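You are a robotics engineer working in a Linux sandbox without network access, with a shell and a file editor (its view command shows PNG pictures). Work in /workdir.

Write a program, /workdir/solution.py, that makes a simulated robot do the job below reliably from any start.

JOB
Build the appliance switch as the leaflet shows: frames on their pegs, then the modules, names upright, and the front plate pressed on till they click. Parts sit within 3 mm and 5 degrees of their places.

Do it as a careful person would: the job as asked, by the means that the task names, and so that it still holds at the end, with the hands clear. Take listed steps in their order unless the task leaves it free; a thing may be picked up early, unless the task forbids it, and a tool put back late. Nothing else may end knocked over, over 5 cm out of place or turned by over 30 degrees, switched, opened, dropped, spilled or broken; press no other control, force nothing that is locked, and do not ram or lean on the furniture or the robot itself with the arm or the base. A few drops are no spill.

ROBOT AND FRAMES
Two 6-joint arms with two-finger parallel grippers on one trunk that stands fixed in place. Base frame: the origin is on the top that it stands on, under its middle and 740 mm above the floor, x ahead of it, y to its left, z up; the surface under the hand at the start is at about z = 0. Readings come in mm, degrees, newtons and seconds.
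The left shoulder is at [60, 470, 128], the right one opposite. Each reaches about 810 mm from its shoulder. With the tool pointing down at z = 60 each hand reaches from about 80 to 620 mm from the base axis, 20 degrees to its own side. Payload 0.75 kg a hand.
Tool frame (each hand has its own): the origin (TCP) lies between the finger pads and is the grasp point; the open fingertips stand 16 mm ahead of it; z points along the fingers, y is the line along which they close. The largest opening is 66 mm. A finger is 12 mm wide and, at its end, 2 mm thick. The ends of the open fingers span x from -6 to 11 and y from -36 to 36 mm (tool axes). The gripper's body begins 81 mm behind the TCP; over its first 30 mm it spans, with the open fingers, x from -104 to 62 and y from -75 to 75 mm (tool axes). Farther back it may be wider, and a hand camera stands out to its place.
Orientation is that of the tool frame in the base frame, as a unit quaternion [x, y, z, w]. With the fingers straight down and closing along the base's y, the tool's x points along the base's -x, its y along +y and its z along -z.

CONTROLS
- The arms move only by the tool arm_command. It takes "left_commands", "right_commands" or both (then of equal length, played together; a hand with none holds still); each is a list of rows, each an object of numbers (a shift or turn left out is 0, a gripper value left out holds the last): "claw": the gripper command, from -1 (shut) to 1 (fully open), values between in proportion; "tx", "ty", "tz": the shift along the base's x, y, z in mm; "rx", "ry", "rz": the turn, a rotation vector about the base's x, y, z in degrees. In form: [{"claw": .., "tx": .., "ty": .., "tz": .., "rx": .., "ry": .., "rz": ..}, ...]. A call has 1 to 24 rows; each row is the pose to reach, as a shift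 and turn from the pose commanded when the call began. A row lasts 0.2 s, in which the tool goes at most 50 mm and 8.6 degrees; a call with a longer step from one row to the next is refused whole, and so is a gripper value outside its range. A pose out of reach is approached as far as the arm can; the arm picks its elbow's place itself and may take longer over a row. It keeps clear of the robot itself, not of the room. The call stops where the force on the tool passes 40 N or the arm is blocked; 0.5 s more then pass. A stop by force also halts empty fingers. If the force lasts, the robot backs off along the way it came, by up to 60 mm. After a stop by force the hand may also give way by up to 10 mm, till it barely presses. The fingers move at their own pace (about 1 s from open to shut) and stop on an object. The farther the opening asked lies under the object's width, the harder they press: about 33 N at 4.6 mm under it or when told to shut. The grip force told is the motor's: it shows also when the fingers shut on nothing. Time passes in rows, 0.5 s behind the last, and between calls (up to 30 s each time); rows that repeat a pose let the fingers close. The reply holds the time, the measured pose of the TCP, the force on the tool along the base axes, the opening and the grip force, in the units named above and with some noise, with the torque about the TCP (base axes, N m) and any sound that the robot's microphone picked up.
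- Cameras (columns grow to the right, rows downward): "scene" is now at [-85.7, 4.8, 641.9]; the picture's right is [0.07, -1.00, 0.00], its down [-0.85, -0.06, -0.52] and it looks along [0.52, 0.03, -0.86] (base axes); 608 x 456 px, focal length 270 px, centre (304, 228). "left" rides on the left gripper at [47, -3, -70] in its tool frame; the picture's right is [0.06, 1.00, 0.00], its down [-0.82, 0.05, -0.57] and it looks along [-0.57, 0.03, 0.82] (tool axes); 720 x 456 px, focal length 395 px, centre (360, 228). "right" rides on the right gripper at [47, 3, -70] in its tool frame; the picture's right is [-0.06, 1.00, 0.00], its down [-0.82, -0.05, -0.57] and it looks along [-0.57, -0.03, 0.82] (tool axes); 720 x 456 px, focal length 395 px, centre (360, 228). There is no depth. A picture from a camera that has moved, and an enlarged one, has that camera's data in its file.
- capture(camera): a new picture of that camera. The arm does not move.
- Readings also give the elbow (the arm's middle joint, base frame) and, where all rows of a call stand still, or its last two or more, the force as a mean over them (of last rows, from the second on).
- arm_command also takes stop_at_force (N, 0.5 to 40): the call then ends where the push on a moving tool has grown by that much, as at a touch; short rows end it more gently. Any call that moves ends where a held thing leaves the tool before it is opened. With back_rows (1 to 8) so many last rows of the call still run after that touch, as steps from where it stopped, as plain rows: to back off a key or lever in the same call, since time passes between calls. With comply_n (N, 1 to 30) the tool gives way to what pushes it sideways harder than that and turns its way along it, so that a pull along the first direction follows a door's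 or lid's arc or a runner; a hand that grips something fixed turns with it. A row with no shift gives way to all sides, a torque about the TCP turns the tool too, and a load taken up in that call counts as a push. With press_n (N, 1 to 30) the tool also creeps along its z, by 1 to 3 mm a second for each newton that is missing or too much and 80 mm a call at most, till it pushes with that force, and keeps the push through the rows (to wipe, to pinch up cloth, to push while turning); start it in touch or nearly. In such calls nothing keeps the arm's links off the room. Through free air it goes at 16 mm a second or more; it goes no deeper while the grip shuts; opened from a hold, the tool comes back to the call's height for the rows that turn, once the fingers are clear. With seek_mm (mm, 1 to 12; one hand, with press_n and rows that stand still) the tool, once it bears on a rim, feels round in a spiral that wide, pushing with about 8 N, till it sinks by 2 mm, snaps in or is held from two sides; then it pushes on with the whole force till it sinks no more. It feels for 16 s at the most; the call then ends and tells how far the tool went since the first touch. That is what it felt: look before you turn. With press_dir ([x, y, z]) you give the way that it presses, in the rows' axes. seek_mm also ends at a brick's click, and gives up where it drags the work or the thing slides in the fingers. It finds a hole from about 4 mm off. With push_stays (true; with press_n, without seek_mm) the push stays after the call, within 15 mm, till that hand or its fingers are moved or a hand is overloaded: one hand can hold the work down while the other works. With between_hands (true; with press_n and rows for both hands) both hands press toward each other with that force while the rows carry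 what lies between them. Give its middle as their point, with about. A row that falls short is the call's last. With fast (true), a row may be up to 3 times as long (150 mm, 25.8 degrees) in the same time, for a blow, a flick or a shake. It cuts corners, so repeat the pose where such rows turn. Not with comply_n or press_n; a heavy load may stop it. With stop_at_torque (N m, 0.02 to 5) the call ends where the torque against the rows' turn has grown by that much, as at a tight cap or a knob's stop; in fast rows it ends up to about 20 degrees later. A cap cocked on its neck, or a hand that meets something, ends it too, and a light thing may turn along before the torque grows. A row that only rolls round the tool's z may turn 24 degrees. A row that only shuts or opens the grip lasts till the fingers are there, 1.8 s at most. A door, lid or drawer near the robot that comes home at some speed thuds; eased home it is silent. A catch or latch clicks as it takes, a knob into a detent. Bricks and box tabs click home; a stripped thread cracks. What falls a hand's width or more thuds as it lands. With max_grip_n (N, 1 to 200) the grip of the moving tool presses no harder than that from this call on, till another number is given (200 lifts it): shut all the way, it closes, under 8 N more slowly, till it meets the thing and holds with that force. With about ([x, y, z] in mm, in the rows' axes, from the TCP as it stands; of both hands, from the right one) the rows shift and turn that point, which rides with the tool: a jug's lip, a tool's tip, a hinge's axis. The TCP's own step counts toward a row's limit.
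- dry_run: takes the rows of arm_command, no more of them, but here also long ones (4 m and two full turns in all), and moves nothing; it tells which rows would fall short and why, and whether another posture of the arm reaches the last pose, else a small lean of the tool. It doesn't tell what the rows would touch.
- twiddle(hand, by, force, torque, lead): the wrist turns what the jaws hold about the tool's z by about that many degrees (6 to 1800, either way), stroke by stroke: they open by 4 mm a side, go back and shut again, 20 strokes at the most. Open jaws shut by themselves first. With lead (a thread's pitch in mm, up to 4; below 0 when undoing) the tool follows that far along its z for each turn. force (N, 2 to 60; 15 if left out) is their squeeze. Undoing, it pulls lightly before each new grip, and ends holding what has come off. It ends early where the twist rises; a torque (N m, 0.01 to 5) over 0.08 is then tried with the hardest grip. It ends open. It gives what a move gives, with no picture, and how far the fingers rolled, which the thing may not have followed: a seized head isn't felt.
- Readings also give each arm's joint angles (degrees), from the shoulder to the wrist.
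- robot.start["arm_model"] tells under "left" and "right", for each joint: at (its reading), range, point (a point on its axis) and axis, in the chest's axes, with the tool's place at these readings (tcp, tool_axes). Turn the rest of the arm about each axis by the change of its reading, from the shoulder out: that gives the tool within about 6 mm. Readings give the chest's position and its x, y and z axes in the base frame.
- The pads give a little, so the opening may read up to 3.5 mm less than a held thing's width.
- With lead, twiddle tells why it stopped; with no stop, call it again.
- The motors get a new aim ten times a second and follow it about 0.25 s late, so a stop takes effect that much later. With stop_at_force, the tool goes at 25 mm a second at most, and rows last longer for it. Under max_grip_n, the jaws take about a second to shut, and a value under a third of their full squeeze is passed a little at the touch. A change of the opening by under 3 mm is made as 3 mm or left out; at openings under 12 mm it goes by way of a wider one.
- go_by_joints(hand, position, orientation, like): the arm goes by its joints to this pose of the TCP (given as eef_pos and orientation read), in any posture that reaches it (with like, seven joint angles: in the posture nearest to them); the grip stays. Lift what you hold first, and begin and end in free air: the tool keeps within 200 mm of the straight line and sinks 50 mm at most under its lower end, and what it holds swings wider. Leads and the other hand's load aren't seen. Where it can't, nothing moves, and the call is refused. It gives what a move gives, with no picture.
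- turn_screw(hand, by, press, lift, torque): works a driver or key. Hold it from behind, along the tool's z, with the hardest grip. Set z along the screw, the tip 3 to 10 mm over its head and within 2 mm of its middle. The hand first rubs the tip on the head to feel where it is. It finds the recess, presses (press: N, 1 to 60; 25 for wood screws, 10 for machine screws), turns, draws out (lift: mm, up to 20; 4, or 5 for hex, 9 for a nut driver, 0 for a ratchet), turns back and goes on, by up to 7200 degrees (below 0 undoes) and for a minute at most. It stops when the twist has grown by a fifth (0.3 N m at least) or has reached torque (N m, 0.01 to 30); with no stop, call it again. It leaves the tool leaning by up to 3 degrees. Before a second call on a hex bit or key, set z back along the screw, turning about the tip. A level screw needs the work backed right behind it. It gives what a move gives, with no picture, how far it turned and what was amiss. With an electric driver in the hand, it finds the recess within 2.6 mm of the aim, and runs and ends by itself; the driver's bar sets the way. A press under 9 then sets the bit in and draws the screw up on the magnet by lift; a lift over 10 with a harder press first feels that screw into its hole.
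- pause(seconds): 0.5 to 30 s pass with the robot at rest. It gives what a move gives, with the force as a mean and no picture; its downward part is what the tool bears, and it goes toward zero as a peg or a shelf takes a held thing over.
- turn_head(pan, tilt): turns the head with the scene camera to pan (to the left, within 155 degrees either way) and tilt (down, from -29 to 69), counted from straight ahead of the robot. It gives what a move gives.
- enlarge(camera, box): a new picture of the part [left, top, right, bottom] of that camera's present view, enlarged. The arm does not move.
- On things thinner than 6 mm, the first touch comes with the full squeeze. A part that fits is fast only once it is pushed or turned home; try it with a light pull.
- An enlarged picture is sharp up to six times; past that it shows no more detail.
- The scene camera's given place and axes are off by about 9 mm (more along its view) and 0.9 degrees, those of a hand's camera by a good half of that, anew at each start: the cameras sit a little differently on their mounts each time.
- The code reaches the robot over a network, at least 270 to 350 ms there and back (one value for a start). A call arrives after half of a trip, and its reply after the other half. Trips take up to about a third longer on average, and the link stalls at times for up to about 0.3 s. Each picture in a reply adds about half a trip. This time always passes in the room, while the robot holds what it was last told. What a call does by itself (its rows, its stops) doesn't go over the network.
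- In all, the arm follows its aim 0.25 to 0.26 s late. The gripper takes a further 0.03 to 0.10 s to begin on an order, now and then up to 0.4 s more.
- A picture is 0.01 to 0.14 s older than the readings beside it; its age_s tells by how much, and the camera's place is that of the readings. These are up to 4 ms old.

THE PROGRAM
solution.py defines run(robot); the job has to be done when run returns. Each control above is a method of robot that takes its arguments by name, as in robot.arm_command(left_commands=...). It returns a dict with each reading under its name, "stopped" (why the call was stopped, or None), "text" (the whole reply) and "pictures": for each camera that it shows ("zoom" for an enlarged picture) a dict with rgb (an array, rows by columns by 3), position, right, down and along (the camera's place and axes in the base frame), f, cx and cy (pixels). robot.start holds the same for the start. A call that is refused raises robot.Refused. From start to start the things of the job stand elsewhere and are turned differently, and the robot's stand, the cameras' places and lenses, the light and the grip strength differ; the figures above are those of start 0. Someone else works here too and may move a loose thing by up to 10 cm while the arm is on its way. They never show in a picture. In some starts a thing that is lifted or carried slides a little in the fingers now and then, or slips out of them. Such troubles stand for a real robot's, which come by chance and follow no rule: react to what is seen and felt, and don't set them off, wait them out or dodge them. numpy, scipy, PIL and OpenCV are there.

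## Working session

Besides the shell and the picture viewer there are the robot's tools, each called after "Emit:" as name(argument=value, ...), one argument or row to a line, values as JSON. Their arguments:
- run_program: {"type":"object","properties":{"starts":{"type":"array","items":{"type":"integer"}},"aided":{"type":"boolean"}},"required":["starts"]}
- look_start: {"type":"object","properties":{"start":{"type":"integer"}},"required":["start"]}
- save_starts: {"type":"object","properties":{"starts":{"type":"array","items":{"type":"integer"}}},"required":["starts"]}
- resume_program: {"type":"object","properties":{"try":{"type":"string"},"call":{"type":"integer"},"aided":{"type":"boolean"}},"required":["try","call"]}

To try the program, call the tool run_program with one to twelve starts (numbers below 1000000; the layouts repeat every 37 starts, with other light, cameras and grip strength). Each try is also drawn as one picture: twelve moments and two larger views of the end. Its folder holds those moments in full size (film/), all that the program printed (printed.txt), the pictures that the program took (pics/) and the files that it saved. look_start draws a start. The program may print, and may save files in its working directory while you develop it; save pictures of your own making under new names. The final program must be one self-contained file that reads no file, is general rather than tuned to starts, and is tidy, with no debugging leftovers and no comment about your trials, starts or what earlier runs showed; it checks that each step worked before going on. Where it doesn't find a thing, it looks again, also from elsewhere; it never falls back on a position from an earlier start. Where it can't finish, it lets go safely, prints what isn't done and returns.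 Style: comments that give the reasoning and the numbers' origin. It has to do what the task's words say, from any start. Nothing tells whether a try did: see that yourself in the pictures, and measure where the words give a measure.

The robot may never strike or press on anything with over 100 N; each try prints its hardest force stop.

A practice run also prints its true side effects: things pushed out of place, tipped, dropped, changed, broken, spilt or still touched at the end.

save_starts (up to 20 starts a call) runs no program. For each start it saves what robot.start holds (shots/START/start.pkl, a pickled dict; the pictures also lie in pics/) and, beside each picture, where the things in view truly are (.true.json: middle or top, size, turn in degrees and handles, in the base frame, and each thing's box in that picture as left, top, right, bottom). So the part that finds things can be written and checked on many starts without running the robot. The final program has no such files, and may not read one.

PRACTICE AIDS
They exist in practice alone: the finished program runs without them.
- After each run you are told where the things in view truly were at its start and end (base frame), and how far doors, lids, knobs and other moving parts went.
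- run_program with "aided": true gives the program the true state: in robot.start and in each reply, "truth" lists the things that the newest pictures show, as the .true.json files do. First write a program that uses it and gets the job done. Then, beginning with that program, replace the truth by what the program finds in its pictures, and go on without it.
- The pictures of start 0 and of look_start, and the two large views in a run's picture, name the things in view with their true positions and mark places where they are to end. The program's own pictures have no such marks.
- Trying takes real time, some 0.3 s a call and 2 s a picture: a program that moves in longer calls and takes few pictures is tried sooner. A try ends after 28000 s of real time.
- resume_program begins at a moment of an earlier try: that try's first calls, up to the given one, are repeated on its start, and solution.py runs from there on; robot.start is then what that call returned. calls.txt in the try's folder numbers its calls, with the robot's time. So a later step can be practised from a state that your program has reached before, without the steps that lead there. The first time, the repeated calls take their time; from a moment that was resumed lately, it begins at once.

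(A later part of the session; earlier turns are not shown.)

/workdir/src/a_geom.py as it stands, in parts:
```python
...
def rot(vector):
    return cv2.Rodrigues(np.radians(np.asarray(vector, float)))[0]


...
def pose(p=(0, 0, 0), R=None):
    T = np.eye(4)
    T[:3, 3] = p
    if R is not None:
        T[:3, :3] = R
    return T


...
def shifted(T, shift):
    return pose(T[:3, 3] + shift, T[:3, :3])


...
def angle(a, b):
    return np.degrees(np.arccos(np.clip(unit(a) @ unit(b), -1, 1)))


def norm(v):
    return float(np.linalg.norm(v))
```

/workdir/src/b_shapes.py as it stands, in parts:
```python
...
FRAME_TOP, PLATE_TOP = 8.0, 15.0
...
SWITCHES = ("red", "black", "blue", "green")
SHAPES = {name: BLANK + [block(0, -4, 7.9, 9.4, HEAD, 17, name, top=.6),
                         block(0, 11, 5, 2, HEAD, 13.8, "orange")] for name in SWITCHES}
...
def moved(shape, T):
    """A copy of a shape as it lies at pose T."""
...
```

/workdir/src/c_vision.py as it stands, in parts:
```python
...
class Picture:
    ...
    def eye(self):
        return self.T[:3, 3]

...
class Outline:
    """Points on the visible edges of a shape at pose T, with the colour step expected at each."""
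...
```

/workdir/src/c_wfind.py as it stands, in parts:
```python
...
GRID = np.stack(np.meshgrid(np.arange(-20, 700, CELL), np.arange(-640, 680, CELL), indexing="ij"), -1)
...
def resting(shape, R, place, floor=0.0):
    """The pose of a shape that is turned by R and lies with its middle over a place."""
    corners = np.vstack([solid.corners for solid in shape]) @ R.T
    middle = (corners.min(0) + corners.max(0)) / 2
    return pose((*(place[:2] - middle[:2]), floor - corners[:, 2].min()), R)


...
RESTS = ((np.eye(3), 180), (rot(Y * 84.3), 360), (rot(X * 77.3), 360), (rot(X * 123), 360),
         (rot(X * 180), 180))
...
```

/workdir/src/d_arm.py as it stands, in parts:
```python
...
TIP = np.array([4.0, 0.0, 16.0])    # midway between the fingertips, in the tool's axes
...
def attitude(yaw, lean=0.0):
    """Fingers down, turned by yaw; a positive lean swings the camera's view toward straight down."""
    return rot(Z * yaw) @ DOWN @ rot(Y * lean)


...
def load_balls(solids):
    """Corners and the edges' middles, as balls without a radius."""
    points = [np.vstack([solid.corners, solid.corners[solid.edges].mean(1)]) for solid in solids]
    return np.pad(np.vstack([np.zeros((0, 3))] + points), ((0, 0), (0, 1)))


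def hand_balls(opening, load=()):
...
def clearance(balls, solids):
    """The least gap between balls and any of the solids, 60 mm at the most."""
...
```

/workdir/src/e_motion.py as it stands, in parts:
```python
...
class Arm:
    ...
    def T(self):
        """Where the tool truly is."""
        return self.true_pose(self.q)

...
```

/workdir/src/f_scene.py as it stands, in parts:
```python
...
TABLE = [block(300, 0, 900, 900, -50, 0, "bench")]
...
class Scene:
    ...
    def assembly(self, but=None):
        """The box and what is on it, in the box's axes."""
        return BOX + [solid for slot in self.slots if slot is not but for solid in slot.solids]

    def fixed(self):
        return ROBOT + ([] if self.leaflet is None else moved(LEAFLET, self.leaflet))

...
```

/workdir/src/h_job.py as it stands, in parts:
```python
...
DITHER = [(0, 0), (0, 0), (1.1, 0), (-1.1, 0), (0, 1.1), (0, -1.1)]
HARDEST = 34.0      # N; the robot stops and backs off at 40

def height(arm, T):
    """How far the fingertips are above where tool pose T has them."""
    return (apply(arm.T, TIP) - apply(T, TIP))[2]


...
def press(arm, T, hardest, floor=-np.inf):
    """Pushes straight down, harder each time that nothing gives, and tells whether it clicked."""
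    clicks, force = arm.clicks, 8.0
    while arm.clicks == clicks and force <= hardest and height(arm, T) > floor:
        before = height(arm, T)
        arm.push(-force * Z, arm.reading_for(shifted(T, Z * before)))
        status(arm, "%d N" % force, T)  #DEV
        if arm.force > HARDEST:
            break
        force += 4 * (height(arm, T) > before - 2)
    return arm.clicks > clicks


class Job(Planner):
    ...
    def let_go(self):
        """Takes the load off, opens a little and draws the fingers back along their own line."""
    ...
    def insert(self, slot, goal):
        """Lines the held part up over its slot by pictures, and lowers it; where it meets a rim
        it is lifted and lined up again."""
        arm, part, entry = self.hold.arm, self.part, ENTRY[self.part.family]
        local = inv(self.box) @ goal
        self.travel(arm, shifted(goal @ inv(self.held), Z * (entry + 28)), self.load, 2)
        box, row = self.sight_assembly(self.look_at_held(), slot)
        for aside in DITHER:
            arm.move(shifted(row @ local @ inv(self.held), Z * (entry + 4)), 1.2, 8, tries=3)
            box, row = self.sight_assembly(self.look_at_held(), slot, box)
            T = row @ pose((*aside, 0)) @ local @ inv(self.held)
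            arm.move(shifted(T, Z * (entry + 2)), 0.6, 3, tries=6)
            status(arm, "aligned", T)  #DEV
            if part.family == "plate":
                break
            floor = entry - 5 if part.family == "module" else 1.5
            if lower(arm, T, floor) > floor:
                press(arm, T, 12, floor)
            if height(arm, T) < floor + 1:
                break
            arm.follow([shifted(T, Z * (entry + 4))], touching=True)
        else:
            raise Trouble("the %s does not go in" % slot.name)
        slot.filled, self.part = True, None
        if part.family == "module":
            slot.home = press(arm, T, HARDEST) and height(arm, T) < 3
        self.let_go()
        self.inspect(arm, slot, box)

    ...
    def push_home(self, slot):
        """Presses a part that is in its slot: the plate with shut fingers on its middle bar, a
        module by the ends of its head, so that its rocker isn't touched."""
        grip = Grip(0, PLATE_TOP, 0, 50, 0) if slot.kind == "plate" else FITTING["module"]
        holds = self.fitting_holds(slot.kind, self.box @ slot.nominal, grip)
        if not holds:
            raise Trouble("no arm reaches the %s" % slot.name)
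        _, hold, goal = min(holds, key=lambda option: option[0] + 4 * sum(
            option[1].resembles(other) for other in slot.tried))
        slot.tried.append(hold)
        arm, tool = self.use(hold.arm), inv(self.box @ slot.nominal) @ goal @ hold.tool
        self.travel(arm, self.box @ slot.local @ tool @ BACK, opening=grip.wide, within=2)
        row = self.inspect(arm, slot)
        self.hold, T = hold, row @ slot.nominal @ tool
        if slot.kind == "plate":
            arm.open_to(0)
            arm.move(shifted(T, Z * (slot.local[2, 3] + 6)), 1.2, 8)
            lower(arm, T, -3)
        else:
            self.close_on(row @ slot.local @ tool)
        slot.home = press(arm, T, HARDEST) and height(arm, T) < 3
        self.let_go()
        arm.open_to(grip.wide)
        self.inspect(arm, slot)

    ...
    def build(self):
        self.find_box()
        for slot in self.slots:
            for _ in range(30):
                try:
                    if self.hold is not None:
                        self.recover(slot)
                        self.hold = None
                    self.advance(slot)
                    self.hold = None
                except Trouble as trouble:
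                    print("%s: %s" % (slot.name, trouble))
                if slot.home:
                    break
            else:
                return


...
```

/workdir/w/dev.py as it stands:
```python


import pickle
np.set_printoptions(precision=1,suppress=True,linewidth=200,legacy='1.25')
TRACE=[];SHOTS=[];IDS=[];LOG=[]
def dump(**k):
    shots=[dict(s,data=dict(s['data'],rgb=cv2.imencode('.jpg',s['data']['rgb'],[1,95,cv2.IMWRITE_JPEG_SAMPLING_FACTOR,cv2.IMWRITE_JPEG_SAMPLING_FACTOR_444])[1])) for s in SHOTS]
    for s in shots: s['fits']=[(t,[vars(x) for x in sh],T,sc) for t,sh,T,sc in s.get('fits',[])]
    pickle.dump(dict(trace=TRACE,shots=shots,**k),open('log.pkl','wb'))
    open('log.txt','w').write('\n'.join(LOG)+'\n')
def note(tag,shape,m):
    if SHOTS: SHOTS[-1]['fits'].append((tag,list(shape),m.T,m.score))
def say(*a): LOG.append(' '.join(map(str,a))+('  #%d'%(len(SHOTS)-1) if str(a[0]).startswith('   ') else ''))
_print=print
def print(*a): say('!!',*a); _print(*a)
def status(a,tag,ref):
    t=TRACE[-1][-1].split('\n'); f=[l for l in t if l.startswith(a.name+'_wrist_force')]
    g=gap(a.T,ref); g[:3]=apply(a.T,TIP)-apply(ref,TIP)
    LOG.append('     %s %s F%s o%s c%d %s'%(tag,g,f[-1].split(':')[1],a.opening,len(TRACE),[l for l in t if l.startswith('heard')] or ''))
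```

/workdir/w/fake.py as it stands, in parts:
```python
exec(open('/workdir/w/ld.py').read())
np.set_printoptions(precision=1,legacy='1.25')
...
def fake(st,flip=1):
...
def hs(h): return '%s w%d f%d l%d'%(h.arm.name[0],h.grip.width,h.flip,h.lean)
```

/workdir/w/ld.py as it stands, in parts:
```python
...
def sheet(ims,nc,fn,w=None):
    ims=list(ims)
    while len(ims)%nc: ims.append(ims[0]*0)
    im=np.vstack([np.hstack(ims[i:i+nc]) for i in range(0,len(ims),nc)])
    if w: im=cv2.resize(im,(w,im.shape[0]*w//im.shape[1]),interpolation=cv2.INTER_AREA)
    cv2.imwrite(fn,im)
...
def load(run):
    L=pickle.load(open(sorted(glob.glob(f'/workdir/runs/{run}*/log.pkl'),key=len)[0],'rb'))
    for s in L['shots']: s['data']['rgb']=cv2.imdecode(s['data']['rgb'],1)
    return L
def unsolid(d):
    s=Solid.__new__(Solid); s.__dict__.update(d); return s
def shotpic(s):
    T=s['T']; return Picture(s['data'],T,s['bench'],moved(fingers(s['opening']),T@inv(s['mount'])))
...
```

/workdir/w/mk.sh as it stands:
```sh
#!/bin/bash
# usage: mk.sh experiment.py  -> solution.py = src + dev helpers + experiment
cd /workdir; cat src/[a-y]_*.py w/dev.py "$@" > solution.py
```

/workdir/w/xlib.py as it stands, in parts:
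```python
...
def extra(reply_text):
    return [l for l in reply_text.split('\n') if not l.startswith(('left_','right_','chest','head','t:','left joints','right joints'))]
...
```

```bash
cd /workdir; cat > src/g_plan.py <<'E'


# ---------------------------------------------------------------------------------------------
# Choosing how to hold a part. The hand leans to reach far places and to keep off the leaflet. A
# part that lies on its side, or that no one hold gets to its slot, is first set down elsewhere.
# ---------------------------------------------------------------------------------------------

# The fingers' turn from the part's y; the height on it that they aim at, and how far past that
# their tips go; its width there; the openings to come with and to leave with; the greatest lean.
Grip = namedtuple("Grip", "turn height past width wide loose lean")
# These leave the fingertips just clear of what the part is fitted on.
FITTING = {"frame": Grip(0, 1.8, 0, 52, 66, 56, 48), "plate": Grip(0, 9.5, 0, 24.8, 50, 29.5, 48),
           "module": Grip(0, 4.5, 0, 34, 48, 42, 48)}
# On the bench a module is held deeper: by its flange's ends or, where those are hemmed in, its sides.
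SHIFTING = {"frame": [FITTING["frame"]], "plate": [FITTING["plate"]],
            "module": [Grip(0, 1.5, 5, 45, 58, 55, 180), Grip(90, 4, 6, 24.2, 40, 36, 180),
                       FITTING["module"]]}
BACK = pose((0, 0, -45))    # from here the hand's camera sees the whole of what it is about to take
HOPELESS = 60.0             # a cost from which a way of doing something is ruled out


class Hold:
    """One way to hold a part; `tool` is the tool's pose in the part's axes."""

    def __init__(self, arm, grip, flip, lean):
        self.arm, self.grip, self.flip, self.lean = arm, grip, flip, lean
        R = attitude(grip.turn + flip, lean)
        # Leaning lowers a corner of each fingertip, so in a shallow grip the tips go up by as much.
        rise = 0 if grip.past else 7 * abs(np.sin(np.radians(lean)))
        self.tool = pose(Z * (grip.height + rise) - R @ (TIP - Z * grip.past), R)

    def resembles(self, other):
        return ((self.arm, self.grip, self.flip) == (other.arm, other.grip, other.flip)
                and abs(self.lean - other.lean) < 12)

    def slant(self, T):
        """A price on leaning with the part at T; past 50 degrees the hand would meet the bench."""
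        slant = np.degrees(acos(min(max(-T[2, :3] @ self.tool[:3, 2], -1), 1)))
        return (slant / 28) ** 2 if slant < 50 else np.inf

    def strain(self, T):
        """The arm's strain with the part at T and on the way there, with the price on leaning."""
        if self.slant(T) == np.inf:
            return np.inf
        tool = T @ self.tool
        return max(self.arm.strain(tool), self.arm.strain(tool @ BACK) / 2) + self.slant(T)

    def cramp(self, T, things, support):
        """A price on a lack of room. The fingertips are meant to come close to `support`."""
        hand, rooms = hand_balls(self.grip.wide), []
        for tool in (T @ self.tool, T @ self.tool @ BACK):
            balls = self.arm.balls(tool, hand)
            rooms += [clearance(balls, things), clearance(balls[balls[:, 3] > 1.5], support)]
        return (max(12 - min(rooms), 0) / 4) ** 2 + max(2 - min(rooms), 0) * 10


def all_holds(arms, grips):
    return [Hold(arm, grip, flip, lean) for arm in arms for grip in grips for flip in (0, 180)
            for lean in range(-grip.lean, grip.lean + 1, 6)]


def cost_of(option):
    return option[0]


def cheapest(options, extra, count=1):
    """The best of (cost, ...) options once a slow extra cost, never negative, is added."""
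    best = []
    for option in sorted(options, key=cost_of):
        if option[0] >= (best[-1][0] if len(best) == count else HOPELESS):
            break
        best = sorted(best + [(option[0] + extra(*option[1:]),) + option[1:]], key=cost_of)[:count]
    return [option for option in best if option[0] < HOPELESS]


class Planner(Scene):
    def pick_cost(self, hold, part, things):
        again = sum(hold.resembles(other) for other in part.failed)
        return 4 * again + hold.cramp(part.T, things, TABLE)

    def fitting_holds(self, slot, grip):
        """Holds for a part in a slot, as (cost, hold, the part's pose). Only a switch has a top
        and a bottom end; the other parts are the same after half a turn."""
        things, support = self.fixed(), moved(self.assembly(), self.box)
        goals = [self.box @ slot.nominal @ pose(R=rot(Z * turn))
                 for turn in ((0,) if slot.kind in SWITCHES else (0, 180))]
        options = [(2 * hold.strain(goal), hold, goal)
                   for hold in all_holds(self.arms, [grip]) for goal in goals]
        return cheapest(options, lambda hold, goal: hold.cramp(goal, things, support), 40)

    def plan_fitting(self, part, slot):
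        """(cost, hold, goal) for taking a part straight to its slot, or None."""
        things = self.things(part)
        options = [(cost + hold.strain(part.T) + angle(goal[:3, 0], part.T[:3, 0]) / 90, hold, goal)
                   for cost, hold, goal in self.fitting_holds(slot, FITTING[part.family])]
        best = cheapest(options, lambda hold, goal: self.pick_cost(hold, part, things))
        return best[0] if best and part.upright else None

    def plan_shifting(self, part, slot, hold=None):
        """(cost, hold, place) for standing a part where it can well be taken to its slot from.

        A module that can't be stood up from where it lies is first laid where it can.
        """
        things, grips = self.things(part), SHIFTING[part.family]
        holds = all_holds(self.arms, grips)
        picks = [(0, hold)] if hold else cheapest(
            [(hold.strain(part.T) + 2 * grips.index(hold.grip), hold) for hold in holds],
            lambda hold: self.pick_cost(hold, part, things), 60)
        fitting = [option[:2] for option in self.fitting_holds(slot, FITTING[part.family])
                   if angle(option[2][:3, 0], self.box[:3, 0]) < 90]
        plans = self.places(part, np.eye(3), picks, fitting, things)
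        if part.family == "module" and not (plans and plans[0][0] < 18):
            for rest in (RESTS[1][0], RESTS[1][0].T):
                raising = [(8 + hold.slant(pose()), hold) for hold in holds if hold.grip is grips[0]]
                plans += self.places(part, rest, picks, raising, things)
        return min(plans, key=cost_of)[:3] if plans else None

    def places(self, part, rest, firsts, seconds, things):
        """The best place, if any, to rest a part with one of the first holds, so that one of the
        second can take it from there."""
        firsts, seconds = (sorted(holds, key=lambda option: option[0] + option[1].slant(pose(R=rest)))[:8]
                           for holds in (firsts, seconds))
        shape = SHAPES[part.kind]
        free = (self.bare > (32 if part.family == "module" else 80)) & (np.abs(GRID[..., 0] - 260) < 180)
        ways = [(norm(spot - part.T[:2, 3]) + norm(spot - self.box[:2, 3]) / 2, spot)
                for spot in GRID[::9, ::9][free[::9, ::9]]]
        options = []
        for yaw in range(0, 360, 30):
            turned = resting(shape, rot(Z * yaw) @ rest, np.zeros(3))
            for way, spot in sorted(ways, key=cost_of)[:70]:
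                place = shifted(turned, (*spot, 0))
                first, second = (min([(cost + hold.strain(place), hold) for cost, hold in holds],
                                     key=cost_of, default=(np.inf, None)) for holds in (firsts, seconds))
                options.append((first[0] + second[0] + way / 300, first[1], place, second[1]))

        def cramp(first, place, second):
            room = clearance(load_balls(moved(shape, place)), things)
            return (max(25 - room, 0) / 3) ** 2 + sum(hold.cramp(place, things, TABLE)
                                                      for hold in (first, second))
        return cheapest(options, cramp)
E
python3 - <<'E'
s=open('/workdir/src/h_job.py').read()
s=s.replace('grip = Grip(0, PLATE_TOP, 0, 50, 0) if slot.kind == "plate" else FITTING["module"]','grip = Grip(0, PLATE_TOP, 0, 0, 50, 0, 36) if slot.kind == "plate" else FITTING["module"]')
s=s.replace("self.fitting_holds(slot.kind, self.box @ slot.nominal, grip)","self.fitting_holds(slot, grip)")
open('/workdir/src/h_job.py','w').write(s)
E
cat > w/t25.py <<'E'
exec(open('/workdir/w/fake.py').read())
for st in eval(sys.argv[1]):
  for flip in (1,-1):
    S=fake(st,flip); out=[]; t0=time.time()
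    for slot in S.slots:
        parts=[p for p in S.loose if p.kind==slot.kind]
        if not parts: continue
        part=min(parts,key=lambda p:(not p.upright,norm((p.T-S.box)[:2,3])))
        for i in range(4):
            d=S.plan_fitting(part,slot); sh=None if d and d[0]<5 else S.plan_shifting(part,slot)
            if d and (not sh or d[0]<sh[0]+3+3*part.moves):
                if d[0]>4: out.append('%s D%.0f %s'%(slot.kind,d[0],hs(d[1])))
                break
            if not sh: out.append(slot.kind+' NONE'); break
            up=part.upright; part.T=sh[2]; part.moves+=1
            if sh[0]>12 or up or not part.upright: out.append('%s S%.0f %s %s>%s'%(slot.kind,sh[0],hs(sh[1]),'up' if up else 'ly','up' if part.upright else 'ly'))
        S.loose.remove(part); slot.filled=True
    print(st,flip,'%.0fs'%(time.time()-t0),' | '.join(out),flush=True)
E
(timeout 560 python3 w/t25.py "range(0,37,2)" > w/o1.txt &  timeout 560 python3 w/t25.py "range(1,37,2)" > w/o2.txt; wait); cat w/o1.txt w/o2.txt
```

```text
0 1 2s 
0 -1 2s 
2 1 21s black S17 r w45 f180 l48 ly>up | fuse S13 r w45 f0 l-84 ly>ly
2 -1 16s black S17 l w45 f0 l48 ly>up
4 1 3s fuse S14 r w34 f180 l48 ly>up
4 -1 4s fuse NONE
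6 1 5s fuse S3 r w24 f0 l6 up>up
6 -1 11s black S13 r w45 f180 l-84 ly>ly | fuse S3 r w24 f0 l6 up>up
8 1 16s blue S14 r w45 f180 l84 ly>ly | fuse S13 r w45 f0 l-84 ly>ly
8 -1 8s fuse S13 r w45 f0 l84 ly>ly
10 1 3s 
10 -1 3s 
12 1 3s red S17 r w45 f180 l48 ly>up
12 -1 6s red S14 r w45 f0 l90 ly>ly | red S12 r w45 f0 l42 ly>up
14 1 13s green S13 r w45 f180 l84 ly>ly
14 -1 13s green S14 r w45 f0 l48 ly>up | fuse S13 r w45 f0 l84 ly>ly
16 1 6s frame NONE | black S14 r w45 f180 l84 ly>ly
16 -1 6s frame NONE | black S14 r w45 f180 l-84 ly>ly
18 1 7s 
18 -1 3s 
20 1 8s 
20 -1 4s 
22 1 5s red S13 r w45 f0 l-84 ly>ly
22 -1 5s red S13 r w45 f0 l42 ly>up
24 1 7s black S14 r w45 f0 l-84 ly>ly
24 -1 4s black S18 r w34 f0 l48 ly>up
26 1 7s fuse S13 r w45 f0 l-84 ly>ly
26 -1 12s 
28 1 8s 
28 -1 4s 
30 1 11s black S16 r w45 f180 l90 ly>ly | green S13 r w45 f180 l84 ly>ly
30 -1 12s black S12 r w45 f0 l42 ly>up | green S13 r w45 f180 l-84 ly>ly
32 1 9s fuse S12 r w45 f180 l48 ly>up
32 -1 17s fuse S13 r w45 f180 l-84 ly>ly | fuse S13 r w45 f180 l-84 ly>ly
34 1 13s black S15 r w45 f180 l96 ly>ly | fuse S13 r w45 f0 l-84 ly>ly
34 -1 12s fuse S12 r w45 f0 l42 ly>up
36 1 8s fuse S13 r w45 f0 l-84 ly>ly
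36 -1 10s fuse S13 r w45 f180 l-84 ly>ly
1 1 15s fuse S14 r w45 f180 l96 ly>ly | fuse S13 r w45 f180 l84 ly>ly
1 -1 20s black S13 r w45 f180 l-84 ly>ly | blue S12 r w45 f0 l48 ly>up
3 1 18s fuse S14 r w45 f180 l90 ly>ly
3 -1 11s red S13 r w45 f0 l48 ly>up
5 1 3s 
5 -1 6s 
7 1 4s 
7 -1 3s 
9 1 6s red S14 r w45 f0 l-84 ly>ly
9 -1 7s red S14 r w45 f0 l84 ly>ly
11 1 9s black S15 r w45 f180 l48 ly>up
11 -1 13s black S15 r w45 f0 l90 ly>ly
13 1 10s black S16 r w45 f180 l48 ly>up
13 -1 15s red S14 r w45 f180 l-84 ly>ly | red S17 r w45 f0 l42 ly>up | black S17 r w45 f0 l48 ly>up
15 1 6s blue S14 r w45 f0 l-84 ly>ly
15 -1 6s blue S13 r w45 f0 l48 ly>up
17 1 8s 
17 -1 7s 
19 1 5s 
19 -1 6s 
21 1 4s 
21 -1 10s fuse S13 r w45 f0 l84 ly>ly
23 1 16s black S14 r w45 f180 l84 ly>ly
23 -1 16s red S17 r w34 f0 l48 ly>up | black S15 r w45 f0 l48 ly>up | fuse S13 r w45 f0 l84 ly>ly
25 1 10s fuse S13 r w45 f180 l84 ly>ly
25 -1 3s 
27 1 10s fuse S13 r w45 f0 l-84 ly>ly
27 -1 16s blue S14 r w45 f0 l84 ly>ly
29 1 9s black S15 r w45 f180 l84 ly>ly
29 -1 11s black S15 r w45 f180 l-90 ly>ly
31 1 7s red S14 r w45 f180 l96 ly>ly
31 -1 8s red S14 r w45 f180 l-72 ly>ly
33 1 8s black S15 r w45 f180 l48 ly>up
33 -1 7s black S14 l w45 f0 l48 ly>up
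35 1 9s fuse S14 r w45 f0 l-96 ly>ly
35 -1 12s fuse S19 r w45 f0 l108 ly>ly
```

```bash
cd /workdir; python3 - <<'E'
s=open('src/g_plan.py').read()
old=s[s.index("# The fingers' turn from"):s.index("BACK = pose")]
new='''# The fingers' turn from the part's y; the point (x, z) on it that they aim at, and how far past
# that their tips go; its width there; the openings to come with and to leave with; the leans.
Grip = namedtuple("Grip", "turn x z past width wide loose leans")
STEEP, ROUND = range(-48, 49, 6), range(-180, 180, 6)
# These leave the fingertips just clear of what the part is fitted on. The first is the best.
FITTING = {"frame": [Grip(0, x, 1.8, 0, 52, 66, 56, STEEP) for x in (0, -24, 24)],
           "plate": [Grip(0, 0, 9.5, 0, 24.8, 50, 29.5, STEEP)],
           "module": [Grip(0, 0, 4.5, 0, 34, 48, 42, STEEP)]}
# On the bench a module is held deeper, by its flange's ends; where those are hemmed in, by its
# sides, its head or its body.
SHIFTING = dict(FITTING, module=[Grip(0, 0, 1.5, 5, 45, 58, 55, ROUND),
                                 Grip(90, 0, 4, 6, 24.2, 40, 36, ROUND), FITTING["module"][0],
                                 Grip(0, 0, -12, 1, 36, 46, 44, range(84, 277, 6))])
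SHUT = Grip(0, 0, PLATE_TOP, 0, 0, 50, 0, range(-36, 37, 6))    # for pressing on the plate
'''
s=s.replace(old,new)
s=s.replace("self.tool = pose(Z * (grip.height + rise) - R @ (TIP - Z * grip.past), R)","self.tool = pose((grip.x, 0, grip.z + rise) - R @ (TIP - Z * grip.past), R)")
old=s[s.index("def all_holds("):s.index("def cost_of(")]
new='''def all_holds(arms, grips):
    """(cost, hold) for every hold; the later a grip is listed, the more it costs."""
    return [(2 * min(i, 2), Hold(arm, grip, flip, lean)) for i, grip in enumerate(grips)
            for arm in arms for flip in (0, 180) for lean in grip.leans]


'''
s=s.replace(old,new)
s=s.replace("def fitting_holds(self, slot, grip):","def fitting_holds(self, slot, grips):")
s=s.replace('''[(2 * hold.strain(goal), hold, goal)
                   for hold in all_holds(self.arms, [grip]) for goal in goals]''','''[(cost + 2 * hold.strain(goal), hold, goal)
                   for cost, hold in all_holds(self.arms, grips) for goal in goals]''')
s=s.replace("hold.cramp(goal, things, support), 40)","hold.cramp(goal, things, support), 100)")
s=s.replace("[(hold.strain(part.T) + 2 * grips.index(hold.grip), hold) for hold in holds]","[(cost + hold.strain(part.T), hold) for cost, hold in holds]")
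s=s.replace("raising = [(8 + hold.slant(pose()), hold) for hold in holds if hold.grip is grips[0]]","raising = [(8 + cost + hold.slant(pose()), hold) for cost, hold in holds]")
s=s.replace('''        things, grips = self.things(part), SHIFTING[part.family]
        holds = all_holds(self.arms, grips)
''','''        things, holds = self.things(part), all_holds(self.arms, SHIFTING[part.family])
''')
open('src/g_plan.py','w').write(s)
s=open('src/h_job.py').read()
s=s.replace('''        grip = Grip(0, PLATE_TOP, 0, 0, 50, 0, 36) if slot.kind == "plate" else FITTING["module"]
        holds = self.fitting_holds(slot, grip)
''','''        grip = SHUT if slot.kind == "plate" else FITTING["module"][0]
        holds = self.fitting_holds(slot, [grip])
''')
s=s.replace("HARDEST = 34.0 ","HARDEST = 52.0 ")
open('src/h_job.py','w').write(s)
E
(python3 w/t25.py "[4,35]" > w/o1.txt & python3 w/t25.py "[16,18,6]" > w/o2.txt; wait); cat w/o1.txt w/o2.txt; w/mk.sh
```

```text
4 1 5s fuse S14 r w34 f180 l48 ly>up
4 -1 10s fuse S23 r w36 f180 l264 ly>ly
35 1 13s fuse S14 r w45 f0 l-96 ly>ly
35 -1 13s fuse S17 r w36 f0 l84 ly>ly
16 1 6s black S14 r w45 f180 l84 ly>ly
16 -1 6s black S14 r w45 f180 l-84 ly>ly
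18 1 8s 
18 -1 4s 
6 1 4s 
6 -1 9s black S13 r w45 f180 l-84 ly>ly
```

```bash
cd /workdir; python3 - <<'E'
s=open('src/h_job.py').read()
s=s.replace("HARDEST = 52.0 ","HARDEST = 36.0 ")
s=s.replace("        if arm.force > HARDEST:\n","        if arm.force > hardest - 1 and hardest > 20:\n")
s=s.replace('''        slot.home = press(arm, T, HARDEST) and height(arm, T) < 3
        self.let_go()
        arm.open_to''','''        slot.home = press(arm, T, 52 if slot.kind == "plate" else HARDEST) and height(arm, T) < 3
        self.let_go()
        arm.open_to''')
s=s.replace("for _ in range(30):","for _ in range(12):")
open('src/h_job.py','w').write(s)
E
w/mk.sh
```

```text
(no output)
```

Emit:
run_program(
  starts=[1,2,12,35],
)

```text
start 1: the program ran to its end; ended at 2029 s after 954 calls; force stops 0; side effects: none; picture: runs/015_start1/film.png
truly, at the start (base frame, mm): grid frame middle [136.0, 190.0, 4.0], turned -91.0 degrees; grid frame middle [429.0, 266.0, 4.0], turned -82.0 degrees; red switch module middle [400.0, -241.0, 20.0], turned -88.0 degrees; fuse module middle [114.0, -25.0, 12.0], turned 117.0 degrees; black switch module middle [323.0, -117.0, 12.0], turned -78.0 degrees; fuse module middle [166.0, -121.0, 18.0], turned -110.0 degrees; blue switch module middle [331.0, -318.0, 12.0], turned -36.0 degrees; fuse module middle [213.0, -248.0, 18.0], turned -83.0 degrees; green switch module middle [409.0, -100.0, 20.0], turned -103.0 degrees; fuse module middle [175.0, -335.0, 12.0], turned -151.0 degrees; brass front plate middle [331.0, 490.0, 8.0], turned -83.0 degrees; grid switch leaflet middle [551.0, -31.0, 133.0], turned -92.0 degrees
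truly, at the end (base frame, mm): grid frame middle [320.0, 40.0, 50.0], turned -90.0 degrees; grid frame middle [260.0, 40.0, 50.0], turned -90.0 degrees; red switch module middle [319.0, 77.0, 52.0], turned -90.0 degrees; fuse module middle [259.0, 27.0, 51.0], turned 90.0 degrees; black switch module middle [319.0, 52.0, 52.0], turned -90.0 degrees; fuse module middle [259.0, 77.0, 51.0], turned -90.0 degrees; blue switch module middle [319.0, 27.0, 52.0], turned -90.0 degrees; fuse module middle [259.0, 52.0, 51.0], turned -90.0 degrees; green switch module middle [319.0, 2.0, 52.0], turned -90.0 degrees; fuse module middle [259.0, 2.0, 51.0], turned 90.0 degrees; brass front plate middle [307.0, 154.0, 41.0], turned -90.0 degrees
black switch: the module is not seen in the fingers
fuse 3: the fingers shut to 39 mm, not 34
front plate: the left arm stopped: stopped in row 6 (left hand): the held thing left the tool; the commanded pose is now the measured one
front plate: the left arm stopped: stopped in row 5 (left hand): the held thing left the tool; the commanded pose is now the measured one
front plate: the left arm stopped: stopped in row 17 (left hand): the held thing left the tool; the commanded pose is now the measured one
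Not done: front plate

start 2: the program ran to its end; ended at 1442 s after 695 calls; force stops 0; side effects: none; picture: runs/015_start2/film.png
truly, at the start (base frame, mm): grid frame middle [143.0, 152.0, 4.0], turned -115.0 degrees; grid frame middle [279.0, 266.0, 12.0], turned -88.0 degrees; red switch module middle [350.0, -229.0, 20.0], turned -78.0 degrees; fuse module middle [279.0, -99.0, 12.0], turned 99.0 degrees; black switch module middle [362.0, -115.0, 12.0], turned -106.0 degrees; fuse module middle [189.0, -154.0, 12.0], turned -133.0 degrees; blue switch module middle [382.0, -345.0, 20.0], turned -90.0 degrees; fuse module middle [202.0, -235.0, 18.0], turned -121.0 degrees; green switch module middle [362.0, -174.0, 20.0], turned -92.0 degrees; fuse module middle [148.0, -310.0, 18.0], turned -108.0 degrees; brass front plate middle [426.0, 473.0, 8.0], turned 31.0 degrees; grid switch leaflet middle [529.0, 12.0, 133.0], turned -86.0 degrees; insulating tape middle [640.0, -460.0, 10.0], turned -90.0 degrees
truly, at the end (base frame, mm): red switch module middle [319.0, 77.0, 52.0], turned -90.0 degrees; fuse module middle [259.0, 52.0, 51.0], turned 90.0 degrees; black switch module middle [319.0, 52.0, 52.0], turned -90.0 degrees; fuse module middle [259.0, 2.0, 51.0], turned -90.0 degrees; blue switch module middle [319.0, 27.0, 52.0], turned -90.0 degrees; fuse module middle [259.0, 77.0, 51.0], turned -90.0 degrees; green switch module middle [319.0, 2.0, 52.0], turned -90.0 degrees; fuse module middle [259.0, 27.0, 50.0], turned -90.0 degrees; brass front plate middle [290.0, 40.0, 54.0], turned 90.0 degrees
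black switch: the module is no longer where it was
The switch is built.

start 12: the program ran to its end; ended at 1187 s after 601 calls; force stops 0; side effects: gs plate is still touched; picture: runs/015_start12/film.png
truly, at the start (base frame, mm): grid frame middle [136.0, 301.0, 4.0], turned -54.0 degrees; grid frame middle [317.0, 369.0, 11.0], turned -78.0 degrees; red switch module middle [350.0, -193.0, 12.0], turned -173.0 degrees; fuse module middle [196.0, -44.0, 18.0], turned -83.0 degrees; black switch module middle [376.0, -81.0, 20.0], turned -72.0 degrees; fuse module middle [214.0, -114.0, 18.0], turned -80.0 degrees; blue switch module middle [460.0, -144.0, 20.0], turned -105.0 degrees; fuse module middle [244.0, -187.0, 18.0], turned -74.0 degrees; green switch module middle [395.0, -137.0, 20.0], turned -91.0 degrees; fuse module middle [205.0, -255.0, 18.0], turned -79.0 degrees; brass front plate middle [268.0, 551.0, 8.0], turned -21.0 degrees; grid switch leaflet middle [515.0, 197.0, 133.0], turned -91.0 degrees
truly, at the end (base frame, mm): grid frame middle [320.0, 90.0, 50.0], turned -90.0 degrees; grid frame middle [260.0, 90.0, 50.0], turned -90.0 degrees; red switch module middle [319.0, 127.0, 52.0], turned -90.0 degrees; fuse module middle [259.0, 127.0, 50.0], turned -90.0 degrees; black switch module middle [319.0, 102.0, 52.0], turned -90.0 degrees; fuse module middle [259.0, 102.0, 51.0], turned -90.0 degrees; blue switch module middle [319.0, 78.0, 52.0], turned -90.0 degrees; fuse module middle [259.0, 77.0, 51.0], turned -90.0 degrees; green switch module middle [319.0, 53.0, 53.0], turned -90.0 degrees; fuse module middle [259.0, 52.0, 51.0], turned -90.0 degrees; brass front plate middle [229.0, 431.0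, 211.0], turned 0.0 degrees; grid switch leaflet middle [515.0, 197.0, 133.0], turned -91.0 degrees
front plate: the plate is not seen in the fingers
front plate: there is no place to set the plate down
front plate: there is no place to set the plate down
front plate: there is no place to set the plate down
front plate: there is no place to set the plate down
front plate: there is no place to set the plate down
front plate: there is no place to set the plate down
front plate: there is no place to set the plate down
front plate: there is no place to set the plate down
front plate: there is no place to set the plate down
front plate: there is no place to set the plate down
front plate: there is no place to set the plate down
Not done: front plate

start 35: the program ran to its end; ended at 1598 s after 771 calls; force stops 0; side effects: none; picture: runs/015_start35/film.png
truly, at the start (base frame, mm): grid frame middle [109.0, 141.0, 4.0], turned -95.0 degrees; grid frame middle [295.0, 165.0, 12.0], turned -90.0 degrees; red switch module middle [391.0, -346.0, 20.0], turned -61.0 degrees; fuse module middle [184.0, -225.0, 12.0], turned 17.0 degrees; black switch module middle [325.0, -212.0, 20.0], turned -112.0 degrees; fuse module middle [217.0, -294.0, 18.0], turned -95.0 degrees; blue switch module middle [299.0, -344.0, 20.0], turned -84.0 degrees; fuse module middle [159.0, -364.0, 12.0], turned 4.0 degrees; green switch module middle [323.0, -272.0, 20.0], turned -96.0 degrees; fuse module middle [97.0, -315.0, 12.0], turned 177.0 degrees; brass front plate middle [324.0, 361.0, 8.0], turned 135.0 degrees; grid switch leaflet middle [482.0, -67.0, 133.0], turned -92.0 degrees; insulating tape middle [590.0, -560.0, 10.0], turned -90.0 degrees
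truly, at the end (base frame, mm): grid frame middle [209.0, -60.0, 50.0], turned -90.0 degrees; grid frame middle [269.0, -60.0, 50.0], turned -90.0 degrees; red switch module middle [269.0, -23.0, 52.0], turned -90.0 degrees; fuse module middle [209.0, -48.0, 51.0], turned -90.0 degrees; black switch module middle [269.0, -48.0, 52.0], turned -90.0 degrees; fuse module middle [209.0, -23.0, 51.0], turned -90.0 degrees; blue switch module middle [269.0, -73.0, 52.0], turned -90.0 degrees; fuse module middle [209.0, -98.0, 51.0], turned 90.0 degrees; green switch module middle [269.0, -98.0, 52.0], turned -90.0 degrees; fuse module middle [209.0, -73.0, 51.0], turned 90.0 degrees; brass front plate middle [324.0, 361.0, 8.0], turned 135.0 degrees; insulating tape middle [590.0, -560.0, 10.0], turned -90.0 degrees; valve actuator middle [215.0, 825.0, 26.0], turned -90.0 degrees
fuse 3: the module is not seen in the fingers
fuse 4: the fingers do not get round the part
fuse 4: the fingers do not get round the part
front plate: the plate is no longer where it was
front plate: the plate is no longer where it was
front plate: the plate is no longer where it was
front plate: the plate is no longer where it was
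front plate: the plate is no longer where it was
front plate: the plate is no longer where it was
Not done: front plate
```

```bash
cd /workdir; for s in 1 2 12 35; do echo "=== $s"; grep -A200 -m1 "^front plate" runs/015_start$s/log.txt | cut -c1-150 | head -$([ $s = 1 ] && echo 50 || echo 32); done
```

```text
=== 1
front plate : plate [332.  489.1  -0. ] direct (0.1, 'left', 180, 0) shift None call 577 shot 98
   part 0.62 435 [ 0.6 -0.8  1.2 -0.1 -0.4  0.1]  #98
     at grasp [ 0.9 -0.1  0.3 -0.  -0.2 -0.1] F [0.2, 0.6, 3.7] o50.8 c583 
     shut [-0.2  0.2 -0.7 -0.   0.1  0.1] F [4.0, -0.2, 3.7] o23.9 c584 
!! front plate: the left arm stopped: stopped in row 6 (left hand): the held thing left the tool; the commanded pose is now the measured one
  found plate [331.5 491.2  -0.4] 97 0 0.8
front plate : plate [331.5 491.2  -0.4] direct (0.1, 'left', 180, 0) shift None call 605 shot 110
   part 0.61 434 [-0.2 -2.7  1.8 -0.  -0.3  0.2]  #110
     at grasp [ 0.8 -0.1  0.  -0.1 -0.1 -0.3] F [7.1, -0.7, -2.5] o49.9 c611 
     shut [ 0.5  0.1  0.  -0.1 -0.1 -0.3] F [6.4, 0.0, 0.2] o23.9 c612 
!! front plate: the left arm stopped: stopped in row 5 (left hand): the held thing left the tool; the commanded pose is now the measured one
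  found plate [329.  488.6   0.4] 97 0 0.76
  found frame [483.1 114.2  -0. ] 89 1 0.85
front plate : plate [329.  488.6   0.4] direct (0.1, 'left', 0, 0) shift None call 632 shot 123
   part 0.66 433 [ 0.8 -0.2  0.8 -0.3  0.2  0.2]  #123
     at grasp [-0.2 -0.2 -0.2  0.1 -0.1  0.1] F [1.0, 0.4, 3.4] o49.9 c637 
     shut [-1.3 -0.2 -1.3 -0.   0.3  0.1] F [-0.1, -0.3, 3.3] o23.9 c638 
   held 0.72 [ 0.7 -0.1 -1.6  0.3 -0.  -0. ]  #124
!! front plate: the left arm stopped: stopped in row 17 (left hand): the held thing left the tool; the commanded pose is now the measured one
  found frame [ 472.8 -170.6    6.6] 89 2 0.83
  found frame [481.1 114.8   5.8] 89 3 0.77
  found frame [524.3 155.8   2.6] 0 3 0.69
  found frame [481.8 113.3   1.8] 89 3 0.81
  found frame [ 474.8 -171.3    4. ] 88 4 0.82
  found frame [481.  114.5   5.7] 89 2 0.77
  found frame [523.9 156.2   0.6] 0 3 0.69
  found frame [482.7 114.9   1.1] 89 3 0.79
  found frame [ 473.3 -170.2    6. ] 89 3 0.79
  found frame [481.9 114.9   5.4] 89 4 0.77
  found frame [525.3 157.8   1.6] 0 3 0.71
=== 2
front plate : plate [429.3 469.3   2.4] direct (0.7, 'left', 0, 0) shift None call 534 shot 99
   part 0.73 398 [-0.2 -1.1  0.4 -0.3  0.2  0.2]  #99
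     at grasp [0.5 0.3 0.6 0.1 0.2 0.2] F [4.2, 0.2, -2.6] o50.8 c542 
     shut [ 0.3  0.7  0.6  0.3  0.3 -0.1] F [1.3, 0.2, 0.0] o23.9 c543 
   held 0.8 [-0.4 -0.1  0.7  0.4 -0.2 -0.1]  #100
   held 0.58 [ 0.  -0.  -0.  -0.1  0.  -0.1]  #101
   box 0.68 746 [-1.3 -1.9  0.3  0.4 -0.6 -0.4]  #101
   held 0.44 [ 0.   0.  -0.   0.  -0.1  0. ]  #102
   box 0.57 714 [-1.4 -2.   0.6  0.4 -0.3 -0.3]  #102
     aligned [-0.1  0.4 13.   0.1 -0.2 -0.1] F [-4.5, 7.1, -2.8] o23.9 c559 
   box 0.34 1572 [-1.3 -2.5  1.1  0.4 -0.3 -0.4]  #103
   placed 0.53 215 [-0.6 -0.4  1.3  0.4 -1.2 -0.3] False  #103
   box 0.38 1772 [ 0.5  0.2  1.2  0.5 -0.2 -0.4]  #104
   placed 0.67 213 [-0.1  0.2  0.8  0.2 -0.2  0.4] False  #104
     down [ 0.4 -2.6  7.5 -0.6 -0.  -0.1] F [1.7, -2.8, 2.3] o0.0 c575 
     down [ 0.4 -0.9  1.   0.3  0.2  0.1] F [-1.6, 3.9, 1.5] o0.0 c576 
     down [ 0.4 -1.4  0.9 -0.1  0.1  0.2] F [4.6, -6.7, 4.3] o0.0 c577 
     down [ 0.5 -1.5  0.9 -0.4 -0.2  0. ] F [4.0, -7.4, 3.9] o0.0 c578 
     8 N [ 0.7 -1.1  0.9 -0.3 -0.3 -0. ] F [-1.2, 0.9, 8.6] o0.0 c579 
     12 N [ 0.4 -0.8  0.9 -0.2 -0.1 -0. ] F [-0.8, 3.9, 11.3] o0.0 c580 
     16 N [ 0.5 -0.7  0.8 -0.1  0.1  0.1] F [-1.0, 0.3, 16.8] o0.0 c581 
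     20 N [ 0.5 -0.8  0.8 -0.2 -0.   0.1] F [1.0, -0.2, 21.6] o0.0 c582 
     24 N [ 0.5 -0.7  0.8  0.   0.   0.1] F [-3.2, 6.7, 22.0] o0.0 c583 
     28 N [ 0.9 -0.8 -0.3 -0.1  0.1  0.1] F [-2.5, 5.1, 25.7] o0.0 c584 ['heard: snap']
   box 0.38 1806 [ 0.3 -0.1  0.8  0.1 -0.4 -0.2]  #105
   placed 0.67 206 [-0.3  0.6  0.2 -0.3  0.2  0.2] True  #105
=== 12
front plate : plate [265.2 549.6   1.8] direct (0.8, 'left', 180, 0) shift None call 485 shot 84
   part 0.71 406 [ 1.5 -0.3 -0.1 -0.  -0.   0. ]  #84
     at grasp [-0.   0.2  0.6  0.  -0.2 -0.1] F [1.3, 0.3, 2.9] o50.8 c491 
     shut [-0.8 -0.2 -0.2 -0.1  0.2 -0.1] F [3.6, -0.6, 5.0] o24.0 c492 
   held 0.76 [-1.1  0.  -0.1 -0.1 -0.2 -0.2]  #85
   held 0.47 [-0.2 -0.   0.2  0.2 -0.1  0. ]  #86
   box 0.7 841 [-0.7  0.5  1.1  0.3 -0.3 -0. ]  #86
   held 0.39 [ 0.1 -0.  -0.2 -0.2  0.1  0. ]  #87
!! front plate: the plate is not seen in the fingers
!! front plate: there is no place to set the plate down
!! front plate: there is no place to set the plate down
!! front plate: there is no place to set the plate down
!! front plate: there is no place to set the plate down
!! front plate: there is no place to set the plate down
!! front plate: there is no place to set the plate down
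!! front plate: there is no place to set the plate down
!! front plate: there is no place to set the plate down
!! front plate: there is no place to set the plate down
!! front plate: there is no place to set the plate down
!! front plate: there is no place to set the plate down
=== 35
front plate : plate [317.4 363.6   1.4] direct (0.6, 'left', 0, 6) shift None call 490 shot 89
   part 0.48 433 [ 2.2 -1.   0.1 -0.3 -0.1 -0.1]  #89
!! front plate: the plate is no longer where it was
  found plate [316.5 363.3   1.6] 136 0 0.74
  found frame [ 399.7 -206.     5.1] 90 6 0.69
front plate : plate [316.5 363.3   1.6] direct (0.7, 'left', 0, 6) shift None call 512 shot 101
   part 0.46 427 [ 3.  -0.5 -0.3  0.1 -0.  -0. ]  #101
!! front plate: the plate is no longer where it was
  found plate [314.9 362.7   1.5] 136 0 0.73
  found frame [407.   82.4   3.8] 88 1 0.79
  found frame [450.2 120.7   2.6] -1 2 0.66
  found module [ 383.8 -247.2   21.3] -1 4 0.63
front plate : plate [314.9 362.7   1.5] direct (0.6, 'left', 0, 6) shift None call 530 shot 114
   part 0.48 429 [ 4.6  0.1 -0.1 -0.1 -0.2 -0.1]  #114
!! front plate: the plate is no longer where it was
  found plate [317.8 363.5   1.1] 136 0 0.76
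  found module [391.2 123.2  21.7] -1 6 0.66
front plate : plate [317.8 363.5   1.1] direct (0.6, 'left', 0, 6) shift None call 549 shot 127
   part 0.43 429 [ 1.7 -0.8  0.3 -0.3 -0.1 -0.1]  #127
!! front plate: the plate is no longer where it was
  found plate [316.6 363.3   1.6] 136 0 0.74
front plate : plate [316.6 363.3   1.6] direct (0.7, 'left', 0, 6) shift None call 568 shot 139
   part 0.47 430 [ 2.9 -0.6 -0.2  0.1  0.  -0. ]  #139
!! front plate: the plate is no longer where it was
  found plate [315.1 362.8   1.5] 136 0 0.73
  found frame [407.2  82.9   3.9] 89 0 0.81
  found frame [450.5 120.9   2. ] -1 2 0.64
front plate : plate [315.1 362.8   1.5] direct (0.6, 'left', 0, 6) shift None call 586 shot 152
   part 0.43 429 [ 4.5 -0.1  0.2 -0.1 -0.2 -0.1]  #152
!! front plate: the plate is no longer where it was
  found plate [317.6 363.7   1.2] 136 0 0.76
  found module [391.4 123.5  21.5] -1 7 0.66
```

```bash
cd /workdir; cat > w/v.py <<'E'
exec(open('/workdir/w/ld.py').read())
# usage: v.py run shots [zoom]  -> w/a.png with the logged fits drawn in
L=load(sys.argv[1]+'/' if 0 else sys.argv[1]); ims=[]
COL=[(255,0,255),(0,255,255),(255,255,0),(0,0,255)]
for i in eval(sys.argv[2]):
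    s=L['shots'][i]; p=shotpic(s); im=np.clip(p.rgb[...,::-1],0,255).astype('u1').copy(); txt='%d'%i
    for c,(tag,sh,T,sc) in zip(COL,s['fits'] if len(sys.argv)<4 else []):
        sh=[unsolid(d) for d in sh]; o=Outline(p,sh,T,(),4); txt+=' %s %.2f'%(tag,sc)
        for u in o.pixels: cv2.circle(im,tuple(np.round(u*8).astype(int)),6,c,-1,cv2.LINE_AA,3)
        if tag=='held': p.blockers+=moved(sh,T)
    cv2.putText(im,txt,(4,im.shape[0]-8),0,0.6,(0,255,255),2); ims.append(im)
sheet(ims,2,'/workdir/w/a.png')
E
sed -i 's#runs/{run}\*/log.pkl#runs/{run}*/log.pkl#' w/ld.py; for s in 1 2 12 35; do echo "=== $s"; grep -B6 "^!!" runs/015_start$s/log.txt | grep -v "front plate" | cut -c1-150 | head -24; done
```

```text
=== 1
     down [ 0.2  1.   1.7  0.2 -0.2  0.1] F [-2.4, -1.5, 9.1] o43.7 c155 
black switch : module [118.7 -27.2  11.7] direct None shift (13.3, 'right', 34, 180, 48, array([ 124., -208.]), -90) call 159 shot 40
   part 0.7 141 [ 1.1 -2.8  0.3 -0.1  0.4  0.2]  #40
     at grasp [ 0.9 -0.6  0.3 -0.2  0.2 -0.1] F [1.2, 1.6, -1.0] o47.7 c169 
     shut [ 0.8 -0.6  0.2 -0.2  0.2 -0.1] F [1.5, 0.1, 0.0] o32.5 c170 
   held 0.22 [ 0.1 -0.1  1.9  0.2  2.7 -0.1]  #41
!! black switch: the module is not seen in the fingers
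--
   placed 0.75 196 [ 0.8 -0.3  5.7  0.6  2.6 -0.1] False  #85
   box 0.63 1490 [-0.6 -0.2  0.4  0.3 -0.9 -0. ]  #86
   row 0.53 469 [-0.  -0.1  0.2 -0.2  0.  -0.1]  #86
   placed 0.8 194 [ 1.3 -0.3  5.4  0.3  1.2  0.1] False  #86
     at grasp [ 0.7 -1.4 -0.3 -0.2 -0.1  0. ] F [4.7, -8.8, -0.1] o47.7 c498 
     shut [ 0.3 -0.5 -1.4 -0.  -0.1  0. ] F [5.4, -10.2, -0.4] o38.8 c499 
!! fuse 3: the fingers shut to 39 mm, not 34
--
   row 0.6 750 [-0.   0.1  0.2  0.   0.1  0.1]  #97
   placed 0.85 187 [ 0.8 -0.2  1.2  0.2  1.9 -0.2] True  #97
   part 0.62 435 [ 0.6 -0.8  1.2 -0.1 -0.4  0.1]  #98
     at grasp [ 0.9 -0.1  0.3 -0.  -0.2 -0.1] F [0.2, 0.6, 3.7] o50.8 c583 
     shut [-0.2  0.2 -0.7 -0.   0.1  0.1] F [4.0, -0.2, 3.7] o23.9 c584 
  found plate [331.5 491.2  -0.4] 97 0 0.8
   part 0.61 434 [-0.2 -2.7  1.8 -0.  -0.3  0.2]  #110
     at grasp [ 0.8 -0.1  0.  -0.1 -0.1 -0.3] F [7.1, -0.7, -2.5] o49.9 c611 
=== 2
     28 N [-0.5 -0.   1.2 -0.2  0.1  0.3] F [3.1, -5.2, 21.6] o33.0 c133 ['heard: snap']
   box 0.66 1122 [ 0.3  0.1  0.4  0.1 -0.5 -0.2]  #35
   row 0.61 536 [-0.2 -0.5 -0.3  0.   0.1  0.1]  #35
   placed 0.85 204 [-0.5  0.   1.6 -1.8  0.   0.1] True  #35
black switch : module [ 283.7 -110.9   13.5] direct None shift (15.6, 'right', 34, 180, 48, array([ 124., -208.]), -90) call 138 shot 36
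   part 0.46 164 [-5.4 11.6  7.9 -0.7  1.5  1.8]  #36
!! black switch: the module is no longer where it was
=== 12
     at grasp [-0.   0.2  0.6  0.  -0.2 -0.1] F [1.3, 0.3, 2.9] o50.8 c491 
     shut [-0.8 -0.2 -0.2 -0.1  0.2 -0.1] F [3.6, -0.6, 5.0] o24.0 c492 
   held 0.76 [-1.1  0.  -0.1 -0.1 -0.2 -0.2]  #85
   held 0.47 [-0.2 -0.   0.2  0.2 -0.1  0. ]  #86
   box 0.7 841 [-0.7  0.5  1.1  0.3 -0.3 -0. ]  #86
   held 0.39 [ 0.1 -0.  -0.2 -0.2  0.1  0. ]  #87
=== 35
   placed 0.88 170 [-0.  -0.2  1.1 -0.1  1.4 -0.1] True  #65
fuse 3 : module [  99.7 -316.7   14. ] direct None shift (5.9, 'right', 45, 180, 42, array([ 124., -280.]), -30) call 330 shot 66
   part 0.69 148 [ 0.8 -1.2 -1.6 -0.   0.4  0.6]  #66
     at grasp [-0.2  0.   0.2  0.   0.1  0.1] F [1.9, -1.4, 3.3] o57.7 c338 
     shut [-1.2  0.2 -0.1 -0.   0.1  0.3] F [2.6, 0.2, 2.4] o43.7 c339 
   held 0.4 [-0.2 -0.7  1.5  0.9 -0.2  0.7]  #67
!! fuse 3: the module is not seen in the fingers
--
   box 0.69 1518 [ 0.3 -0.8 -0.   0.3 -0.6 -0.1]  #74
   row 0.62 506 [-0.1  0.1  0.1  0.  -0.1  0.1]  #74
   placed 0.86 163 [-0.5 -0.2  1.3 -0.2  0.5 -0. ] True  #74
fuse 4 : module [ 155.6 -364.5    7.7] direct None shift (17.4, 'right', 36, 180, 84, array([ 200.4, -352. ]), 0) call 391 shot 75
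   part 0.8 172 [ 0.1  0.5  6.   0.4 -0.   0.1]  #75
     at grasp [-7.3 -3.7 55.3 -2.4  2.3 -0.2] F [-0.3, 2.3, 4.1] o45.9 c399 
!! fuse 4: the fingers do not get round the part
fuse 4 : module [ 155.7 -364.    13.7] direct None shift (17.5, 'right', 45, 180, 102, array([ 164.4, -316. ]), 0) call 403 shot 76
   part 0.74 144 [ 0.6 -0.2 -0.4 -0.4  0.2  0.1]  #76
     at grasp [ 7.6  1.1 25.5  0.  -0.1 -0. ] F [1.7, -0.1, 3.0] o57.7 c412 
!! fuse 4: the fingers do not get round the part
--
     24 N [-0.3  1.5  1.3  0.3 -0.1  0. ] F [4.2, 9.9, 19.6] o32.8 c486 ['heard: snap']
   box 0.71 1359 [ 0.2 -0.6  0.2  0.6 -0.5 -0.1]  #88
   row 0.7 392 [-0.1  0.1  0.2 -0.1 -0.   0.1]  #88
   placed 0.87 170 [-0.2 -0.2  1.3  0.   1.1 -0. ] True  #88
```

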